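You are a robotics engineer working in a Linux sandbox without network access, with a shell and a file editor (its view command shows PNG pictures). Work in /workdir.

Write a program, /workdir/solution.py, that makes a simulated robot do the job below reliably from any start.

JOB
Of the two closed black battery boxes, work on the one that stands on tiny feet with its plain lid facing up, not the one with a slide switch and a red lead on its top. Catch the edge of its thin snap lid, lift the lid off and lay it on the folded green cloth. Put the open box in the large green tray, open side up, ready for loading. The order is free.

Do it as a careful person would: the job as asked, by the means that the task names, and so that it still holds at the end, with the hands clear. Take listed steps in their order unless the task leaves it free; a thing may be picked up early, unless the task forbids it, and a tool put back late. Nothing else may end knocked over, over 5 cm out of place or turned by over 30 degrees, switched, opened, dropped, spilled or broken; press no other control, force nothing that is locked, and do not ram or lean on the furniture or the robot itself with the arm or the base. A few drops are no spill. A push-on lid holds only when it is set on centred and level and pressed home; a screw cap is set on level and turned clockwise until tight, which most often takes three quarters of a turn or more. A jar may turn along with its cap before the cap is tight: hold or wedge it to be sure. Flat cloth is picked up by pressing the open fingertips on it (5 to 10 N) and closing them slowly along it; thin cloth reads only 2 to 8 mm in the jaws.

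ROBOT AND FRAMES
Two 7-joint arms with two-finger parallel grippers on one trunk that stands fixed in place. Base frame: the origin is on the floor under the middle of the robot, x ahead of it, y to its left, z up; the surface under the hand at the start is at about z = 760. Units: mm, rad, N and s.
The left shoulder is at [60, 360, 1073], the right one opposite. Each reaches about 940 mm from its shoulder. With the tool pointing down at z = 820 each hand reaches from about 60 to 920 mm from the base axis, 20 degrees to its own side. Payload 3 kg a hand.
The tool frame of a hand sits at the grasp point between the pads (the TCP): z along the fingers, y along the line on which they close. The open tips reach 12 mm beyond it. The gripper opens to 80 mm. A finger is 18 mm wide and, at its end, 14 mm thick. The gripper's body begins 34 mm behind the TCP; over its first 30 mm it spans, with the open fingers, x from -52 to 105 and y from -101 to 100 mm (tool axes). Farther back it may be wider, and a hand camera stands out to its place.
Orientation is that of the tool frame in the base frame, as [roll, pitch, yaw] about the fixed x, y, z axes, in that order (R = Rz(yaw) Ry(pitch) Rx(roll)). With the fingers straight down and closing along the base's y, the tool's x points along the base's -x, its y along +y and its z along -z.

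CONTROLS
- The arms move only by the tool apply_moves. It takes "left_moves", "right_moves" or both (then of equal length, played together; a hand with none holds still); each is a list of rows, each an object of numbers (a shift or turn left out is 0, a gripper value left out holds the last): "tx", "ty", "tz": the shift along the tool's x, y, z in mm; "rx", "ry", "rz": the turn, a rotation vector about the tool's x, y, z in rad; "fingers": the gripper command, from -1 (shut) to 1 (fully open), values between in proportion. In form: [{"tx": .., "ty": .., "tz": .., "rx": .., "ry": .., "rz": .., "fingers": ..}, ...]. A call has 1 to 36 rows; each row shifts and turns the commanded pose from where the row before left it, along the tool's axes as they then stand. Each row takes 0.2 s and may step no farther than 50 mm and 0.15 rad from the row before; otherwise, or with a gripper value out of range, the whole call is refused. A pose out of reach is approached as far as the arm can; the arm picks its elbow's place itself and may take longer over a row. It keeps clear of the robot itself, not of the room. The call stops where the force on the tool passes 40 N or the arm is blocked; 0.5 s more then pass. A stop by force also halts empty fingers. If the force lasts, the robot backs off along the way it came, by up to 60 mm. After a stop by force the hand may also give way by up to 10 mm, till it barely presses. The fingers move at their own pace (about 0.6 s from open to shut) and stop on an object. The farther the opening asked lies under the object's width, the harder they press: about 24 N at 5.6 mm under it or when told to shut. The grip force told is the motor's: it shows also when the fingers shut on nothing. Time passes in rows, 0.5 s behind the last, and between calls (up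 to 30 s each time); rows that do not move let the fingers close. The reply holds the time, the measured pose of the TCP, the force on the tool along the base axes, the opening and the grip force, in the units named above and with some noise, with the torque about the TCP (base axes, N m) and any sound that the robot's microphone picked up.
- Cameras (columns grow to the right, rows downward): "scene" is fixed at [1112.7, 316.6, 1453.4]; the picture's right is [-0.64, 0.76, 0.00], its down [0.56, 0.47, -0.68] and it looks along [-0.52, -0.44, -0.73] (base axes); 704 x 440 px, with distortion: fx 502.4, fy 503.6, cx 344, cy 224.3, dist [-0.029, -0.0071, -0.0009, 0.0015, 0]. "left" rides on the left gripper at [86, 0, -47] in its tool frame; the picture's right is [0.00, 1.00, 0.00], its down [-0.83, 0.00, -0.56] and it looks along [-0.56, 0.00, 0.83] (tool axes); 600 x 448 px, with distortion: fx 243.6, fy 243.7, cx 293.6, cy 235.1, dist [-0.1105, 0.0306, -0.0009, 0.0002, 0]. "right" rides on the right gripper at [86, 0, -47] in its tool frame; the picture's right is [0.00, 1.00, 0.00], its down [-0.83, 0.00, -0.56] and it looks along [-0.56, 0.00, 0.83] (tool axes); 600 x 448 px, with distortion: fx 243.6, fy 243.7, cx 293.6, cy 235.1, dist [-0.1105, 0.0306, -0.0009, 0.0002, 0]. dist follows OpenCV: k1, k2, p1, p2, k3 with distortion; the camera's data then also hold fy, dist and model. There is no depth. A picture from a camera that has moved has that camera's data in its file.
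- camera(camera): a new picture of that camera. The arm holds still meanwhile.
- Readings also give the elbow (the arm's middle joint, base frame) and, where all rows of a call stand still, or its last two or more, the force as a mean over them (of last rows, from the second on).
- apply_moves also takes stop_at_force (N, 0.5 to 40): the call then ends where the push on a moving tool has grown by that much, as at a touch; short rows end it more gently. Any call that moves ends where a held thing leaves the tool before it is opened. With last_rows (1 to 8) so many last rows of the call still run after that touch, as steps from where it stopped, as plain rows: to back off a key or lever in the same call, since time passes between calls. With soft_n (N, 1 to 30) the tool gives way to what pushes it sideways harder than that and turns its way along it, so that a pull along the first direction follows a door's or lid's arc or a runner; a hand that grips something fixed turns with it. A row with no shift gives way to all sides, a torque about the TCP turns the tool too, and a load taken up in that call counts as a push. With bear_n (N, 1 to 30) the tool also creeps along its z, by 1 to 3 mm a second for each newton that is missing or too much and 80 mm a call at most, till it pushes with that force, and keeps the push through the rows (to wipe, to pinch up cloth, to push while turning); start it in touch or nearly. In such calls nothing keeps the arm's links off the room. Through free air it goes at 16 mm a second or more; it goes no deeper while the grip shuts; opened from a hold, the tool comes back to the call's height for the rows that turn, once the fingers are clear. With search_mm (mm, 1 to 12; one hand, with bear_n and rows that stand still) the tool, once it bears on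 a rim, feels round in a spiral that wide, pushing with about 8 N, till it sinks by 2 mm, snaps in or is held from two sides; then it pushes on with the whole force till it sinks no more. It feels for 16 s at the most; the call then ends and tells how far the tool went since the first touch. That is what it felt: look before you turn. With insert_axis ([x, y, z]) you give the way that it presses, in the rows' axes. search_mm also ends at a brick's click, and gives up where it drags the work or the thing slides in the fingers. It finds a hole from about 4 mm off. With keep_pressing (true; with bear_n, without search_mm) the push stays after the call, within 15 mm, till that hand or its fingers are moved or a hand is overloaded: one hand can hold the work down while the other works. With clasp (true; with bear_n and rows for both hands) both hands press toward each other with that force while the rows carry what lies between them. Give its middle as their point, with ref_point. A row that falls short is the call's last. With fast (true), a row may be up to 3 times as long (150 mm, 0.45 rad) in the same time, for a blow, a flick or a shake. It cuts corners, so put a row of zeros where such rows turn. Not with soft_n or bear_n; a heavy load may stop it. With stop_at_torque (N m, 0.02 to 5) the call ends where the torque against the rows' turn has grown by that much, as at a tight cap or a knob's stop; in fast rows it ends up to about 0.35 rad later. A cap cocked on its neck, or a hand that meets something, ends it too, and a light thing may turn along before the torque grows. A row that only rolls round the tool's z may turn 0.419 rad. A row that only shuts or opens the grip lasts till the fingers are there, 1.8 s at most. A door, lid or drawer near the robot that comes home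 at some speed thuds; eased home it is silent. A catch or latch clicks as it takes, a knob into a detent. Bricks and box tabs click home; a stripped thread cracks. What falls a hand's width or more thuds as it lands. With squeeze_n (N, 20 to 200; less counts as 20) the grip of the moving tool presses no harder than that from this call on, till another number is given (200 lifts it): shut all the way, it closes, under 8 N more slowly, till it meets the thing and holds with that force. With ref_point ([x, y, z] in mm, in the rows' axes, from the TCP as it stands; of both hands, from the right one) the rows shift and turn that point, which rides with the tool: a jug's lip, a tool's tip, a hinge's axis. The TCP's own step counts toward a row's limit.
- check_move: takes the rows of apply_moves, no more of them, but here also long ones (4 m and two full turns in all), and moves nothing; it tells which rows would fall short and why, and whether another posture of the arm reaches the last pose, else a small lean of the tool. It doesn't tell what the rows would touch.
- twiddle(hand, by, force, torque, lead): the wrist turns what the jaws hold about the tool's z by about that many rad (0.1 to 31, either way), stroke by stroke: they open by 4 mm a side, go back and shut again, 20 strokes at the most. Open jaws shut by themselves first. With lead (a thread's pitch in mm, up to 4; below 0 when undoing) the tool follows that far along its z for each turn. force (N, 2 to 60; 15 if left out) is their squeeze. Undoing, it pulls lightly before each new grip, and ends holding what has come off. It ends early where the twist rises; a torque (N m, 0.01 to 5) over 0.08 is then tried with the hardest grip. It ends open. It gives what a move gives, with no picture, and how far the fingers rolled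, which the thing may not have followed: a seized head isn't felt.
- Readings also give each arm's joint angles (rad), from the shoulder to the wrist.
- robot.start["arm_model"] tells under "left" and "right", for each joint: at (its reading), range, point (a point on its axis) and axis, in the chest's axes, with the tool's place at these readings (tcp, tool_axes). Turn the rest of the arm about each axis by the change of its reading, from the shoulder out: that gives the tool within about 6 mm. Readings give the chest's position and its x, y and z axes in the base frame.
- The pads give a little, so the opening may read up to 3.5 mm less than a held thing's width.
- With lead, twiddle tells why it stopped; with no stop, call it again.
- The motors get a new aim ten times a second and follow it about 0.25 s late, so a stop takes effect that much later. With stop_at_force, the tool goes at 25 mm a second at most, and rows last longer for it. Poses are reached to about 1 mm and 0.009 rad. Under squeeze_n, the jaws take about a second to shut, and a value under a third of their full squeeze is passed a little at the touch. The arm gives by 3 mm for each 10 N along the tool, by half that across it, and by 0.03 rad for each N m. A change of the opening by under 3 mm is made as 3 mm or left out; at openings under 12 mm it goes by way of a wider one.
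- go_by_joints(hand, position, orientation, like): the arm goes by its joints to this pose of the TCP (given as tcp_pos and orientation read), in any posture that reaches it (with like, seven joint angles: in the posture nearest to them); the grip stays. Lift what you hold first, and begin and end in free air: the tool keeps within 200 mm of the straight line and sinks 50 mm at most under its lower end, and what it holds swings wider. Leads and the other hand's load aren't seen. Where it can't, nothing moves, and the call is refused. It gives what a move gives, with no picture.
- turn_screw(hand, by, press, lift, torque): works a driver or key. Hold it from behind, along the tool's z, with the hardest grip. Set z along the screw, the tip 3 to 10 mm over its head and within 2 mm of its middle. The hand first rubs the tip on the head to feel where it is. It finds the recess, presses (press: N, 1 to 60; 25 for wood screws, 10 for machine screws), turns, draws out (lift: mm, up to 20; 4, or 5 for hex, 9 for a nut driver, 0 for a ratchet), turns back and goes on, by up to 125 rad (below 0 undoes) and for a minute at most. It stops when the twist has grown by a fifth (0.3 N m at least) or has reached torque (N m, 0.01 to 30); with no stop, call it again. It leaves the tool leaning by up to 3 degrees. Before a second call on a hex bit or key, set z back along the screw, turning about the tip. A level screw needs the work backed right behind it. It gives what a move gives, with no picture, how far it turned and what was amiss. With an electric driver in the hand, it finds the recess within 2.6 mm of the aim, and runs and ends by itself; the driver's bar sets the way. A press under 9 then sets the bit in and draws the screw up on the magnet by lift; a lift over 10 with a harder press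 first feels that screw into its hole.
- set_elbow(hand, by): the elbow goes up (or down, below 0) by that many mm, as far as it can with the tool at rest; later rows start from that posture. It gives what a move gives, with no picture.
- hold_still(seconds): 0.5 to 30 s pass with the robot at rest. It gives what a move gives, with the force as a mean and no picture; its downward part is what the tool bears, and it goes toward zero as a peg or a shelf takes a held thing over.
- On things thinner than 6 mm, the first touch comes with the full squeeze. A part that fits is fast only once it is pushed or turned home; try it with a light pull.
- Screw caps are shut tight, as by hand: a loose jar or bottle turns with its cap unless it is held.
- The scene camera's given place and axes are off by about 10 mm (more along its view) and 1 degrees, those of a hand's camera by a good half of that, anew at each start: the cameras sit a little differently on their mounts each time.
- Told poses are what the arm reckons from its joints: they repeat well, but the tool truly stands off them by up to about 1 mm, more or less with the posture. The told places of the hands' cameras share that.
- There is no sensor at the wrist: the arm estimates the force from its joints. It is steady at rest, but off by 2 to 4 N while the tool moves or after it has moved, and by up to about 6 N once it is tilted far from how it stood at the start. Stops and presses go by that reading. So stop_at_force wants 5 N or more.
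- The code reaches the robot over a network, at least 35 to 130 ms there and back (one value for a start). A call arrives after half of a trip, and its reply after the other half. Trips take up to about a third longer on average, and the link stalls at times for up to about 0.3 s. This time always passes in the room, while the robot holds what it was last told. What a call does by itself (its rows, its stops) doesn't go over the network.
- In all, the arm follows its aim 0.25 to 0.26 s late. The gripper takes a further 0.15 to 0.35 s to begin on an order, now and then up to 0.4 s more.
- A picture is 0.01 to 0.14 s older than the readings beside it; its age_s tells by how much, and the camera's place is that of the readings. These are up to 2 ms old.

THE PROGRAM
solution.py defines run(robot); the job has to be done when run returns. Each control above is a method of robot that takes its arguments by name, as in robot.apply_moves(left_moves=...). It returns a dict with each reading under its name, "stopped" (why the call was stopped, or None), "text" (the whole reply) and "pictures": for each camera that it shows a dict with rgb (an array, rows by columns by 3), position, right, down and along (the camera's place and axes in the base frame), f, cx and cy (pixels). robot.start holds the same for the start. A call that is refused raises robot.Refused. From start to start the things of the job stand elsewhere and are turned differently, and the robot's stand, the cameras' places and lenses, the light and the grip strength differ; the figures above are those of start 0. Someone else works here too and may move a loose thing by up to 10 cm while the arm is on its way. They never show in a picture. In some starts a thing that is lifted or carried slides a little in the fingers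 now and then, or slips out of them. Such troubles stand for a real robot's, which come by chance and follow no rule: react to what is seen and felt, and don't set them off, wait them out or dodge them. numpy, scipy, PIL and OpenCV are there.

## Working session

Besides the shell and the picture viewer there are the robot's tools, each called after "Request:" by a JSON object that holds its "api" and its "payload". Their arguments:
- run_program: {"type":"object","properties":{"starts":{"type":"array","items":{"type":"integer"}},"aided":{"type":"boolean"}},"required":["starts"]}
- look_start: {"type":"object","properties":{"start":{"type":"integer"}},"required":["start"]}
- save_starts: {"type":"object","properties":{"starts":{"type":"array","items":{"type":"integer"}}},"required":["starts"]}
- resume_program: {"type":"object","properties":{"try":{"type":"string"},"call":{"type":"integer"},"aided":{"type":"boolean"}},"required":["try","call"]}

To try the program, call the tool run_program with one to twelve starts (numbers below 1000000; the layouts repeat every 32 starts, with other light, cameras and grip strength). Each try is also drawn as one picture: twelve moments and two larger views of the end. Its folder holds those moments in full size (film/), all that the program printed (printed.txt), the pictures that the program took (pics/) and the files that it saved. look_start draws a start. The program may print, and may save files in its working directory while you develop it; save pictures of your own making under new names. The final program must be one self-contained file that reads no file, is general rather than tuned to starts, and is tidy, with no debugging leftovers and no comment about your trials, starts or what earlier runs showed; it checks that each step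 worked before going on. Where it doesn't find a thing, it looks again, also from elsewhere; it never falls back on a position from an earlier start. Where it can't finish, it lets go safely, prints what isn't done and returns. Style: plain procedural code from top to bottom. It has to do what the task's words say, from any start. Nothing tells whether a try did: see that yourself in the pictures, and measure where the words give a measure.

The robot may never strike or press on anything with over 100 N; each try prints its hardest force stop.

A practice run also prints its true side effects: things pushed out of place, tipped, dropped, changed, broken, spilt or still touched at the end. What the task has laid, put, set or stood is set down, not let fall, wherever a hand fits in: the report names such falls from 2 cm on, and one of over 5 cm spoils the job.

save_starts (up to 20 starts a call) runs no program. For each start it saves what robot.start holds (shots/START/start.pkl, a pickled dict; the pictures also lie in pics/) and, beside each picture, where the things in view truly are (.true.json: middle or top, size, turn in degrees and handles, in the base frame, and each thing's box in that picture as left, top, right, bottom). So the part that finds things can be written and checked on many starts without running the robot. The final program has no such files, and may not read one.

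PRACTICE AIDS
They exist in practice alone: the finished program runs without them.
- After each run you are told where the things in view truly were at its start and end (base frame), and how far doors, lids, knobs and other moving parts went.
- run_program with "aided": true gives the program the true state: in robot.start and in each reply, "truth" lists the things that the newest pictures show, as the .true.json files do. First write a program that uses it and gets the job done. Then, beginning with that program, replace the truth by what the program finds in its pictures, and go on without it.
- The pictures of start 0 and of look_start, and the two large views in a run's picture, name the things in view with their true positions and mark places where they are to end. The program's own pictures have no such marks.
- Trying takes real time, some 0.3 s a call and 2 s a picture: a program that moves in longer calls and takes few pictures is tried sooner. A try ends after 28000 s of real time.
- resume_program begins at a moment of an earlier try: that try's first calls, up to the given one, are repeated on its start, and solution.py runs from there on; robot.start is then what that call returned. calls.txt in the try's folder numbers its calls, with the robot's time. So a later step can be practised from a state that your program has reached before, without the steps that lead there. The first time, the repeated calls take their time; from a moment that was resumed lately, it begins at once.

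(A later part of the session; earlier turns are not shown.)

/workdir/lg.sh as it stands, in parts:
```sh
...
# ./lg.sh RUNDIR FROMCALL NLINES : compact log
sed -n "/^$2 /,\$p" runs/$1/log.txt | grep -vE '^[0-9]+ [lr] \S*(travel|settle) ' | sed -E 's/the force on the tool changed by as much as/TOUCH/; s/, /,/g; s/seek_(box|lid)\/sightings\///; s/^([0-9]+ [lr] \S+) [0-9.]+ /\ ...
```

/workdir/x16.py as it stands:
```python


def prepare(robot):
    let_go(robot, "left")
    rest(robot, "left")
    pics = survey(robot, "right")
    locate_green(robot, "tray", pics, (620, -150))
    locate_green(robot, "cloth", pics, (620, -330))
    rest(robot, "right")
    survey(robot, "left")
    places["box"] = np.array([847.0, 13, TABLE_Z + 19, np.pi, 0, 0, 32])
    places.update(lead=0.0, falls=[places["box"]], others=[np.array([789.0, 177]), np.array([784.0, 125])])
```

View /workdir/runs/083_start171/film.png

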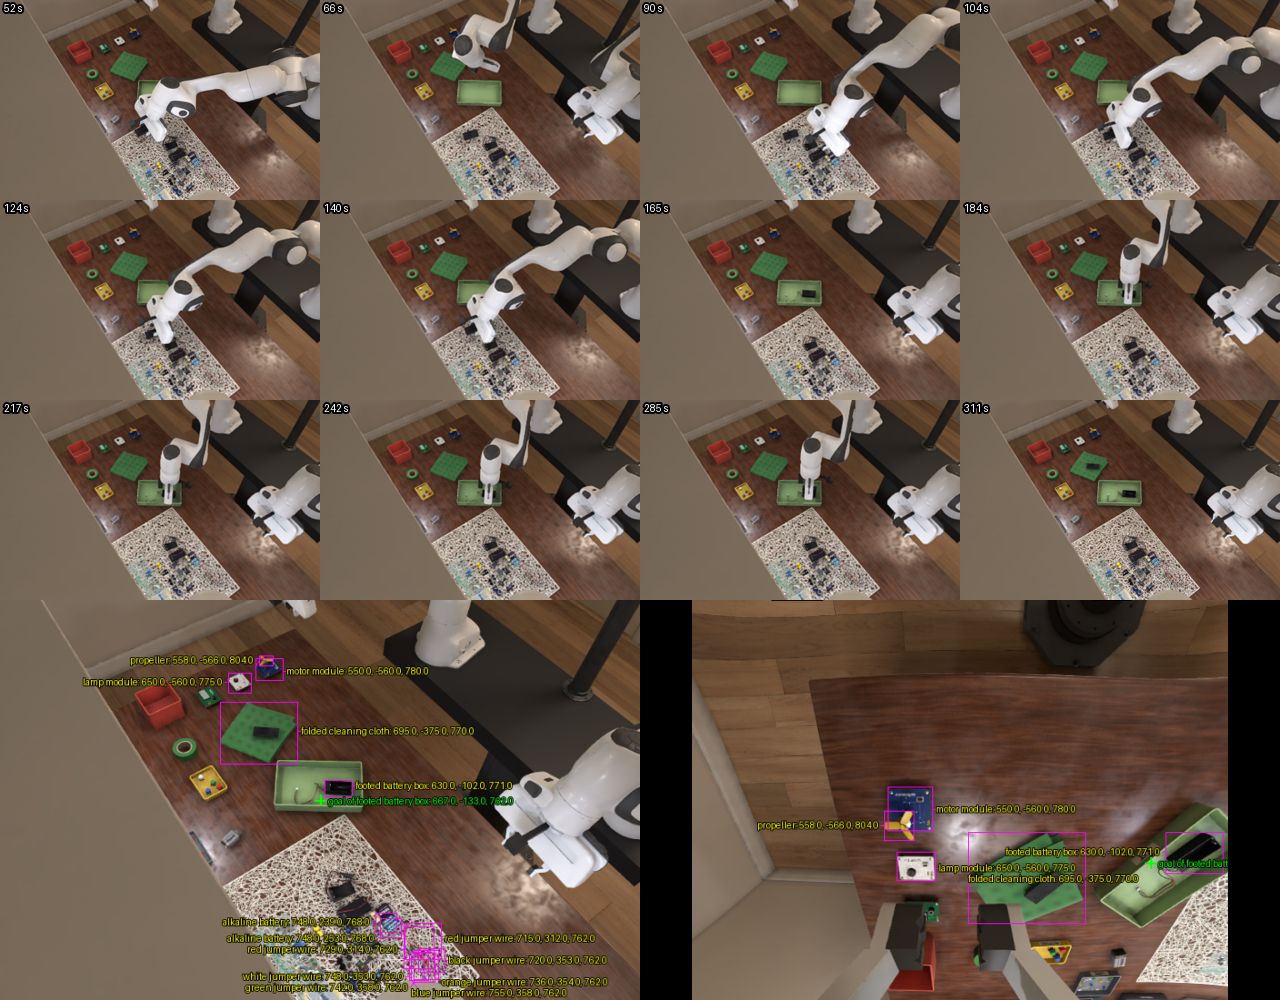

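```bash
cd /workdir; grep -E "pick_lid|lay_lid|move_box" runs/083_start171/log.txt | grep -v travel | sed -E 's/the force on the tool changed by as much as/TOUCH/; s/, /,/g' | cut -c1-170 | head -50
```

```text
25 PIC 10 l move_box/grip_box/hover ('box',[830,32,771],-105,4) ('box lid',[830,33,780],-105,4)
26 l move_box/grip_box 101.8 [820.7,34.5,809.8] [3.14,-0.431,-0.265] [-2.5,0.9,3.0] g 42.5 0.1 
27 l move_box/grip_box 104.0 [820.2,34.5,780.4] [3.136,-0.438,-0.263] [-0.5,-0.2,3.0] g 42.5 0.1 
28 l move_box/grip_box/fingers 105.1 [820.2,34.4,780.6] [3.136,-0.438,-0.263] [-0.6,0.0,3.0] g 33.0 41.3 
29 PIC 11 l move_box/hoist ('box',[830,31,771],-105,3) ('box lid',[830,32,781],-105,4)
30 l move_box/hoist 106.8 [820.1,34.5,821.2] [-3.135,-0.433,-0.269] [-0.7,-0.6,1.9] g 0.0 31.5  the held thing left the tool; the commanded 
31 l move_box/set_down/let_go/fingers 108.0 [820.2,34.2,821.2] [-3.135,-0.433,-0.269] [-0.7,-0.6,1.9] g 10.0 0.0 
32 l move_box/set_down/let_go/rise 109.2 [819.7,34.6,835.3] [-3.135,-0.433,-0.269] [-1.1,-0.6,1.7] g 10.0 0.1 
38 PIC 14 l move_box/grip_box/hover ('box',[824,33,771],-104,5) ('box lid',[824,34,781],-104,5)
39 l move_box/grip_box 117.5 [814.7,35.2,810.7] [3.14,-0.413,-0.239] [-0.5,-0.1,3.8] g 43.0 0.1 
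40 l move_box/grip_box 119.7 [814.9,35.2,780.9] [3.138,-0.421,-0.248] [-0.4,-2.3,2.4] g 43.0 0.1 
41 l move_box/grip_box/fingers 121.4 [815.0,35.2,781.0] [3.138,-0.421,-0.248] [-0.6,-2.5,2.6] g 32.8 40.3 
42 PIC 15 l move_box/hoist ('box',[824,32,771],-104,3) ('box lid',[825,33,781],-104,3)
43 l move_box/hoist 123.2 [814.8,34.7,821.8] [-3.141,-0.433,-0.25] [-0.5,0.1,3.3] g 23.0 0.0  the held thing left the tool; the commanded 
44 l move_box/set_down/let_go/fingers 124.4 [814.9,34.8,821.8] [-3.141,-0.433,-0.25] [-0.3,0.2,3.3] g 33.0 0.2 
45 l move_box/set_down/let_go/rise 125.5 [814.7,34.6,835.6] [-3.141,-0.433,-0.25] [-1.7,1.0,2.0] g 33.0 0.1 
51 PIC 18 l move_box/grip_box/hover ('box',[819,33,771],-102,5) ('box lid',[819,34,781],-102,5)
52 l move_box/grip_box 133.8 [808.3,33.8,810.1] [3.136,-0.428,-0.211] [-1.2,-1.4,2.5] g 43.0 0.0 
53 l move_box/grip_box 136.0 [809.7,35.0,779.4] [-3.138,-0.431,-0.215] [-1.2,0.3,1.6] g 43.0 0.1 
54 l move_box/grip_box/fingers 137.7 [809.7,34.9,779.7] [-3.138,-0.431,-0.215] [-1.0,0.3,1.7] g 33.0 41.5 
55 PIC 19 l move_box/hoist ('box',[819,33,771],-102,3) ('box lid',[819,33,781],-102,4)
56 l move_box/hoist 139.8 [809.8,34.1,822.0] [3.141,-0.438,-0.213] [-1.9,0.2,2.5] g 33.0 40.7 
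57 PIC 20 l move_box/hoist ('box',[819,32,813],-102,3) ('box lid',[819,32,823],-102,3)
58 l move_box/hoist 142.1 [785.9,-72.1,820.8] [-3.141,-0.436,-0.218] [-1.6,-0.4,1.7] g 33.0 41.5 
59 PIC 21 l move_box/hoist ('box',[795,-74,812],-103,3) ('box lid',[795,-74,822],-102,3)
60 l move_box/hoist 144.2 [786.1,-73.1,930.6] [-3.141,-0.436,-0.209] [-0.7,-0.3,1.3] g 33.0 40.7 
61 PIC 22 l move_box/hoist ('box',[795,-75,922],-102,3) ('box lid',[796,-75,931],-102,3)
62 l move_box/stand_in_tray/carry 145.9 [708.4,-122.7,931.8] [-3.136,-0.428,-0.845] [-2.4,1.1,-0.7] g 32.5 41.5  heard: pop
63 PIC 23 l move_box/stand_in_tray/carry ('box',[714,-129,920],-138,3) ('box lid',[715,-130,932],-138,1)
64 l move_box/stand_in_tray 147.3 [708.1,-125.3,904.9] [-3.127,-0.423,-0.848] [-1.8,1.0,1.9] g 32.5 40.5 
65 l move_box/stand_in_tray 149.2 [699.6,-120.0,835.3] [3.136,-0.428,-0.771] [-2.3,-0.7,1.5] g 32.5 41.1 
66 l move_box/stand_in_tray 150.2 [681.5,-114.9,828.4] [-3.137,-0.428,-0.766] [-1.6,0.7,1.1] g 32.5 40.8 
67 l move_box/stand_in_tray 152.4 [624.3,-95.1,802.7] [-3.133,-0.428,-0.697] [-2.0,-1.1,2.3] g 32.5 40.6 
68 l move_box/set_down/lower 154.1 [624.6,-95.5,791.3] [-3.122,-0.428,-0.691] [-3.7,0.7,2.5] g 32.5 41.0 
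69 l move_box/set_down/lower 155.1 [624.9,-96.0,789.7] [-3.122,-0.428,-0.691] [-3.7,1.1,2.2] g 32.5 40.7 
70 l move_box/set_down/lower 157.1 [624.8,-96.0,784.5] [-3.124,-0.419,-0.691] [-2.1,-0.5,4.1] g 32.5 40.8  TOUCH 
71 l move_box/set_down/let_go/fingers 159.0 [624.2,-96.0,784.7] [-3.124,-0.419,-0.691] [-1.7,-1.7,3.5] g 42.5 0.0 
72 l move_box/set_down/let_go/rise 161.6 [625.0,-95.1,835.4] [-3.129,-0.423,-0.694] [-1.0,0.3,0.5] g 42.5 0.1 
162 r lay_lid/carry 288.1 [694.4,-371.1,830.5] [-3.14,0.0,2.456] [-0.1,-1.9,0.1] g 0.0 28.4  the held thing left the tool; the commanded 
163 r lay_lid/set_down/let_go/fingers 289.1 [694.3,-371.1,830.5] [-3.14,0.0,2.456] [-0.1,-1.8,0.3] g 10.0 0.0 
164 r lay_lid/set_down/let_go/rise 290.3 [694.1,-371.1,835.5] [-3.14,0.0,2.456] [-0.4,-2.3,0.6] g 10.0 0.1 
```

Request:
{"api": "resume_program", "payload": {"try": "073_start171", "call": 32, "aided": true}}

```text
start 171: the program ran to its end; ended at 1204 s after 639 calls; force stops 0; side effects: aa was pushed out of place; box a was dropped, not set down; box a/cap was dropped, not set down; picture: runs/084_start171/film.png
truly, at the start (base frame, mm): footed battery box middle [864.0, 123.0, 770.0], turned -94.0 degrees; folded cleaning cloth middle [695.0, -375.0, 770.0], turned -60.0 degrees; kit tray top [667.0, -133.0, 762.0], turned -36.0 degrees; kit tray middle [667.0, -133.0, 774.0], turned -36.0 degrees; propeller middle [558.0, -566.0, 804.0], turned to 0.0 degrees (shut 0.0, open 360.0); motor module middle [550.0, -560.0, 780.0], turned -90.0 degrees; lamp module middle [650.0, -560.0, 775.0], turned -90.0 degrees; red button cap middle [873.0, -273.0, 773.0], slid to -0.0 (shut 0.0, open 0.0); green button cap middle [881.0, -293.0, 773.0],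 slid to -0.0 (shut 0.0, open 0.0); red jumper wire middle [715.0, 312.0, 762.0]; voltmeter module middle [750.0, -560.0, 771.0], turned -90.0 degrees; push button middle [881.0, -293.0, 765.0], turned -40.0 degrees; purple nine volt battery middle [747.0, 216.0, 769.0], turned -89.0 degrees; alkaline battery middle [748.0, 239.0, 768.0], turned 3.0 degrees; alkaline battery middle [748.0, 253.0, 768.0], turned 3.0 degrees; red jumper wire middle [729.0, 314.0, 762.0]
truly, at the end (base frame, mm): footed battery box middle [628.0, -94.0, 771.0], turned -159.0 degrees; folded cleaning cloth middle [695.0, -375.0, 770.0], turned -60.0 degrees; kit tray top [667.0, -133.0, 762.0], turned -36.0 degrees; propeller middle [558.0, -566.0, 804.0], turned to 0.0 degrees (shut 0.0, open 360.0); motor module middle [550.0, -560.0, 780.0], turned -90.0 degrees; lamp module middle [650.0, -560.0, 775.0], turned -90.0 degrees; red jumper pin middle [693.0, 300.0, 763.0], turned 161.0 degrees; red jumper pin middle [692.0, 394.0, 763.0], turned 106.0 degrees; red jumper wire middle [706.0, 335.0, 762.0]; red jumper pin middle [706.0, 274.0, 763.0], turned -80.0 degrees; black jumper wire middle [711.0, 376.0, 762.0]; black jumper pin middle [721.0, 333.0, 763.0], turned -73.0 degrees; red jumper wire middle [721.0, 337.0, 762.0]; orange jumper pin middle [728.0, 329.0, 763.0], turned -92.0 degrees; red jumper pin middle [718.0, 401.0, 763.0], turned 97.0 degrees; green jumper pin middle [733.0, 334.0, 763.0], turned -83.0 degrees
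truly, parts that move: propeller turns from 0 (shut) to 360 (open) degrees: 0 at the start, 0 to 0 on the way, 0 at the end; red button cap slides from 0 (shut) to 0 (open) mm: -0 at the start, -0 to -0 on the way, -0 at the end; green button cap slides from 0 (shut) to 0 (open) mm: -0 at the start, -0 to -0 on the way, -0 at the end; yellow button cap slides from 0 (shut) to 0 (open) mm: -0 at the start, -0 to -0 on the way, -0 at the end; flat battery box switch slides from -3 (shut) to 0 (open) mm: -0 at the start, -0 to -0 on the way, -0 at the end; footed battery box switch slides from -3 (shut) to 0 (open) mm: -3 at the start, -3 to -3 on the way, -3 at the end; gas sensor trimmer turns from -120 (shut) to 120 (open) degrees: -0 at the start, -0 to -0 on the way, 0 at the end; blue button cap slides from 0 (shut) to 0 (open) mm: -0 at the start, -0 to -0 on the way, -0 at the end
NOT done: the lid lies on the cloth
Done: the open box stands in the tray
```

```bash
cd /workdir; L=runs/084_start171/log.txt; grep -E "^(seek|inspect|box|lid|RES|PRINT|[a-z])" $L | cut -c1-150 | head -8; echo; grep -E "pick_lid|lay_lid" $L | sed -E 's/the force on the tool changed by as much as/TOUCH/; s/, /,/g; s/pick_lid\///' | cut -c1-150 | head -36; grep "seek_lid" $L | grep "box lid" | sed -E "s/^([0-9]+) .*(\('box lid.*)/\1 \2/" | awk '{k=$3$4$5; if(k!=p)print; p=k}' | cut -c1-70 | head -30
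```

```text
PRINT NOT done: the lid lies on the cloth
PRINT Done: the open box stands in the tray

157 l come_down_on/travel 287.7 [876.5,85.7,848.6] [3.14,-0.436,0.442] [-2.1,-0.2,1.7] g 42.0 0.1 
158 l come_down_on/lower 289.7 [874.0,86.9,820.5] [3.138,-0.44,0.45] [-1.3,-0.3,1.7] g 42.0 0.1 
159 l come_down_on/lower 292.9 [872.5,86.1,802.9] [3.138,-0.443,0.452] [-1.5,0.5,3.1] g 42.0 0.1 
160 l come_down_on/lower 296.2 [870.0,87.9,784.7] [3.129,-0.438,0.454] [-1.8,0.7,2.4] g 42.0 0.1 
161 l draw_clear/come_down_on/travel/rise 298.1 [870.1,87.7,836.3] [3.131,-0.437,0.447] [-1.5,-0.4,1.5] g 42.0 0.1 
162 l draw_clear/come_down_on/travel 299.3 [877.0,91.8,835.3] [3.117,-0.433,0.516] [-1.6,-0.4,2.4] g 2.0 0.1 
163 l draw_clear/come_down_on/lower 301.0 [875.2,92.2,816.5] [3.115,-0.435,0.516] [-2.7,0.1,3.6] g 2.0 0.0 
164 l draw_clear/come_down_on/lower 304.5 [873.1,93.0,799.2] [3.114,-0.436,0.516] [-0.5,-0.5,1.6] g 2.0 0.0 
165 l draw_clear/come_down_on/lower 306.5 [872.4,93.1,791.1] [3.114,-0.436,0.516] [0.1,0.4,2.8] g 2.0 0.1 
166 l draw_clear/rise 308.0 [872.5,92.7,834.8] [3.114,-0.436,0.516] [-1.5,0.0,4.4] g 2.0 0.1 
181 l come_down_on/travel 333.5 [906.0,113.4,841.0] [-3.14,-0.436,-0.209] [-2.3,0.4,3.7] g 78.0 0.0 
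182 l come_down_on/lower 335.1 [903.8,114.2,820.4] [-3.141,-0.435,-0.208] [-3.0,0.0,2.1] g 78.0 0.1 
183 l come_down_on/lower 337.9 [901.7,114.9,806.0] [-3.141,-0.435,-0.209] [-1.6,2.2,1.8] g 78.0 0.0 
184 l come_down_on/lower 339.7 [900.8,115.3,799.1] [-3.141,-0.435,-0.208] [-0.9,-0.8,1.3] g 78.0 0.2 
185 l draw_clear/come_down_on/travel/rise 341.3 [900.6,115.1,836.0] [-3.141,-0.435,-0.208] [-0.4,1.0,1.9] g 78.0 0.0 
186 l draw_clear/come_down_on/travel 343.2 [904.2,115.8,835.8] [3.121,-0.436,0.043] [-0.9,2.0,1.8] g 2.0 0.1 
187 l draw_clear/come_down_on/lower 344.8 [901.5,116.2,816.5] [3.121,-0.436,0.043] [-0.6,0.5,3.4] g 2.0 0.1 
188 l draw_clear/come_down_on/lower 346.9 [900.4,116.7,805.9] [3.115,-0.442,0.045] [-1.0,0.7,2.3] g 2.0 0.0 
189 l draw_clear/come_down_on/lower 349.1 [899.4,117.4,796.0] [3.115,-0.442,0.045] [-0.8,0.6,3.6] g 2.0 0.0 
190 l draw_clear/rise 350.7 [899.2,117.5,835.9] [3.115,-0.442,0.045] [-3.1,0.7,1.5] g 2.0 0.0 
205 l come_down_on/travel 377.1 [905.9,113.7,838.4] [-3.138,-0.433,-0.211] [-2.4,-0.3,2.2] g 77.5 0.0 
206 l come_down_on/lower 378.7 [904.1,113.7,821.5] [-3.138,-0.436,-0.211] [-2.1,0.9,3.1] g 77.5 0.1 
207 l come_down_on/lower 385.7 [897.0,115.6,780.6] [-3.138,-0.434,-0.211] [-0.5,0.7,4.4] g 77.5 0.0 
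208 l draw_clear/come_down_on/travel/rise 387.5 [897.1,115.2,836.1] [-3.138,-0.436,-0.211] [-2.0,-1.1,0.9] g 77.5 0.0 
209 l draw_clear/come_down_on/travel 389.2 [902.8,116.5,836.3] [3.114,-0.433,0.11] [-0.8,-0.9,2.9] g 3.5 0.0 
210 l draw_clear/come_down_on/lower 390.8 [900.6,116.2,816.8] [3.112,-0.434,0.11] [-2.4,-0.2,3.0] g 3.5 0.0 
211 l draw_clear/come_down_on/lower 395.0 [896.7,117.2,793.1] [3.112,-0.433,0.11] [-1.5,0.1,1.7] g 3.5 0.0 
212 l draw_clear/come_down_on/lower 396.8 [896.3,118.2,788.5] [3.112,-0.434,0.11] [-2.1,0.9,2.0] g 3.5 0.0 
213 l draw_clear/rise 398.6 [895.9,118.4,834.9] [3.11,-0.436,0.11] [-1.8,0.7,0.1] g 3.5 0.1 
228 l come_down_on/travel 424.4 [905.5,113.2,839.7] [3.138,-0.434,-0.208] [-4.7,0.2,2.8] g 77.5 0.2 
229 l come_down_on/lower 426.0 [903.5,114.2,821.1] [3.138,-0.434,-0.208] [-2.5,0.4,2.0] g 77.5 0.1 
230 l come_down_on/lower 428.8 [901.9,114.6,806.4] [3.138,-0.434,-0.208] [-2.4,1.3,2.4] g 77.5 0.1 
231 l come_down_on/lower 430.8 [900.1,114.7,797.6] [3.138,-0.434,-0.208] [-2.2,1.0,1.3] g 77.5 0.1 
232 l draw_clear/come_down_on/travel/rise 432.4 [899.7,115.0,835.5] [3.136,-0.434,-0.208] [-1.9,0.1,2.6] g 77.5 0.0 
233 l draw_clear/come_down_on/travel 434.1 [903.9,115.7,835.7] [3.119,-0.434,0.047] [-2.8,-1.7,3.6] g 3.2 0.0 
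234 l draw_clear/come_down_on/lower 435.8 [901.2,116.4,811.6] [3.119,-0.437,0.047] [-2.0,1.9,3.3] g 3.2 0.0 
150 ('box lid', [918, 120, 766], -15, 9)
531 ('box lid', [907, 143, 766], -15, 9)
551 ('box lid', [903, 146, 765], -9, 11)
```

View /workdir/runs/084_start171/film.png

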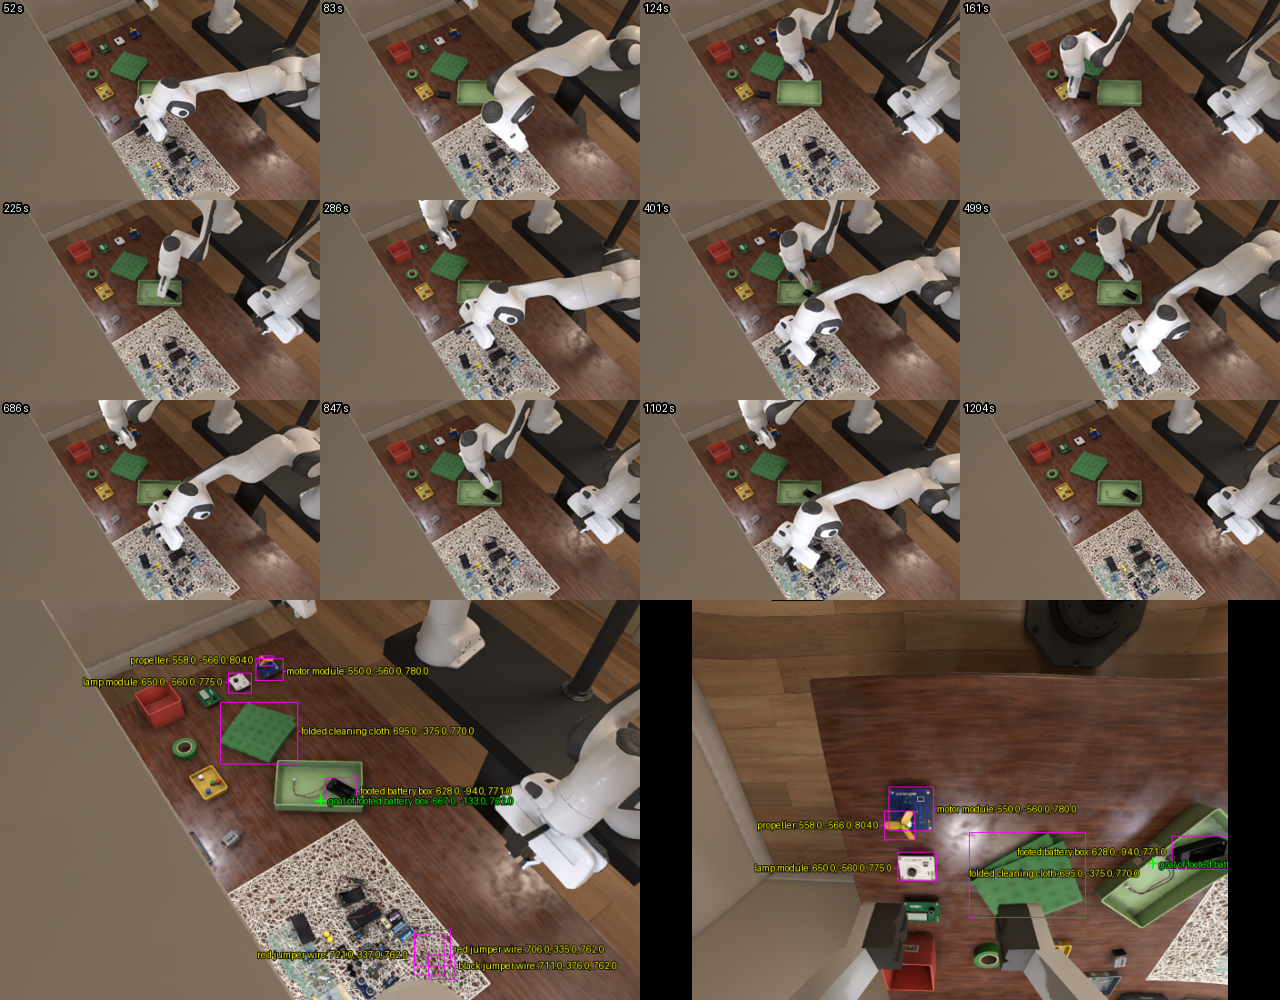

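```bash
cd /workdir && ls && cat final.sh build.sh mkx.sh && wc -l *.py && ls bak
```

```text
aided.py
bak
bench.pkl
brief.sh
build.sh
dbg.py
depth.py
e1.py
e2.py
e3.py
e4.py
e5.py
ed.py
final.sh
fits0.pkl
fits1.pkl
fitsb0.pkl
fitsb1.pkl
fitsc0.pkl
fitsc1.pkl
geom.py
head.py
job.py
last.sh
lg.sh
lib.py
logs.sh
m146.png
mend.png
mk.sh
mkx.sh
mont.py
motion.py
mounts011.pkl
mx.png
pics
pops.py
recs.py
res.py
runs
sheet6.py
shots
slides.py
solution.py
start0
sum.sh
t_108.py
t_an.py
t_an2.py
t_bench.py
t_cal.py
t_cast.py
t_col.py
t_collect.py
t_draw.py
t_false.py
t_find.py
t_hold.py
t_hold2.py
t_kick.py
t_new.py
t_open.py
t_ov.py
t_pick.py
t_run1.py
t_run2.py
t_run3.py
t_sel.py
t_sel2.py
t_side.py
t_side2.py
t_st.py
t_sw.py
t_vis.py
t_wb.py
t_wb2.py
t_wb3.py
t_wb4.py
top.py
truth.py
vision.py
x1.py
x10.py
x11.py
x12.py
x13.py
x14.py
x15.py
x16.py
x2.py
x3.py
x4.py
x5.py
x6.py
x7.py
x8.py
x9.py
xl.py
cat motion.py geom.py vision.py job.py | grep -v "^ *log(" > solution.py; python3 -c "import ast;ast.parse(open('solution.py').read())"; awk 'length>120{print length": "$0}' solution.py; wc -l solution.py
cat motion.py geom.py vision.py job.py dbg.py > solution.py; python3 -c "import ast;ast.parse(open('solution.py').read())"
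cat motion.py geom.py vision.py job.py $1 dbg.py > solution.py
    81 aided.py
    39 dbg.py
    25 depth.py
    24 e1.py
    36 e2.py
    34 e3.py
    31 e4.py
    35 e5.py
    10 ed.py
    91 geom.py
    22 head.py
   688 job.py
    68 lib.py
    17 mont.py
   144 motion.py
    23 pops.py
    24 recs.py
    15 res.py
     8 sheet6.py
    22 slides.py
  1124 solution.py
    17 t_108.py
    26 t_an.py
    10 t_an2.py
    31 t_bench.py
    12 t_cal.py
    22 t_cast.py
    16 t_col.py
    38 t_collect.py
    30 t_draw.py
    20 t_false.py
    19 t_find.py
    25 t_hold.py
    17 t_hold2.py
    28 t_kick.py
     9 t_new.py
    15 t_open.py
    18 t_ov.py
    16 t_pick.py
    20 t_run1.py
    20 t_run2.py
    23 t_run3.py
    39 t_sel.py
    14 t_sel2.py
     9 t_side.py
    25 t_side2.py
    14 t_st.py
    34 t_sw.py
     7 t_vis.py
    38 t_wb.py
    28 t_wb2.py
    21 t_wb3.py
    27 t_wb4.py
    13 top.py
    19 truth.py
   150 vision.py
    21 x1.py
     7 x10.py
    19 x11.py
     9 x12.py
    12 x13.py
    77 x14.py
    40 x15.py
    12 x16.py
    15 x2.py
     9 x3.py
    27 x4.py
    30 x5.py
    31 x6.py
    45 x7.py
    12 x8.py
     1 x9.py
    10 xl.py
  3808 total
final_v10.py
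final_v12.py
geom.py
geom_v10.py
job.py
job_v1.py
job_v10.py
job_v11.py
job_v12.py
job_v2.py
job_v3.py
job_v4.py
job_v5.py
job_v7.py
job_v9.py
motion.py
motion_v10.py
motion_v11.py
motion_v4.py
motion_v7.py
vision.py
vision_v10.py
vision_v11.py
vision_v12.py
vision_v4.py
```

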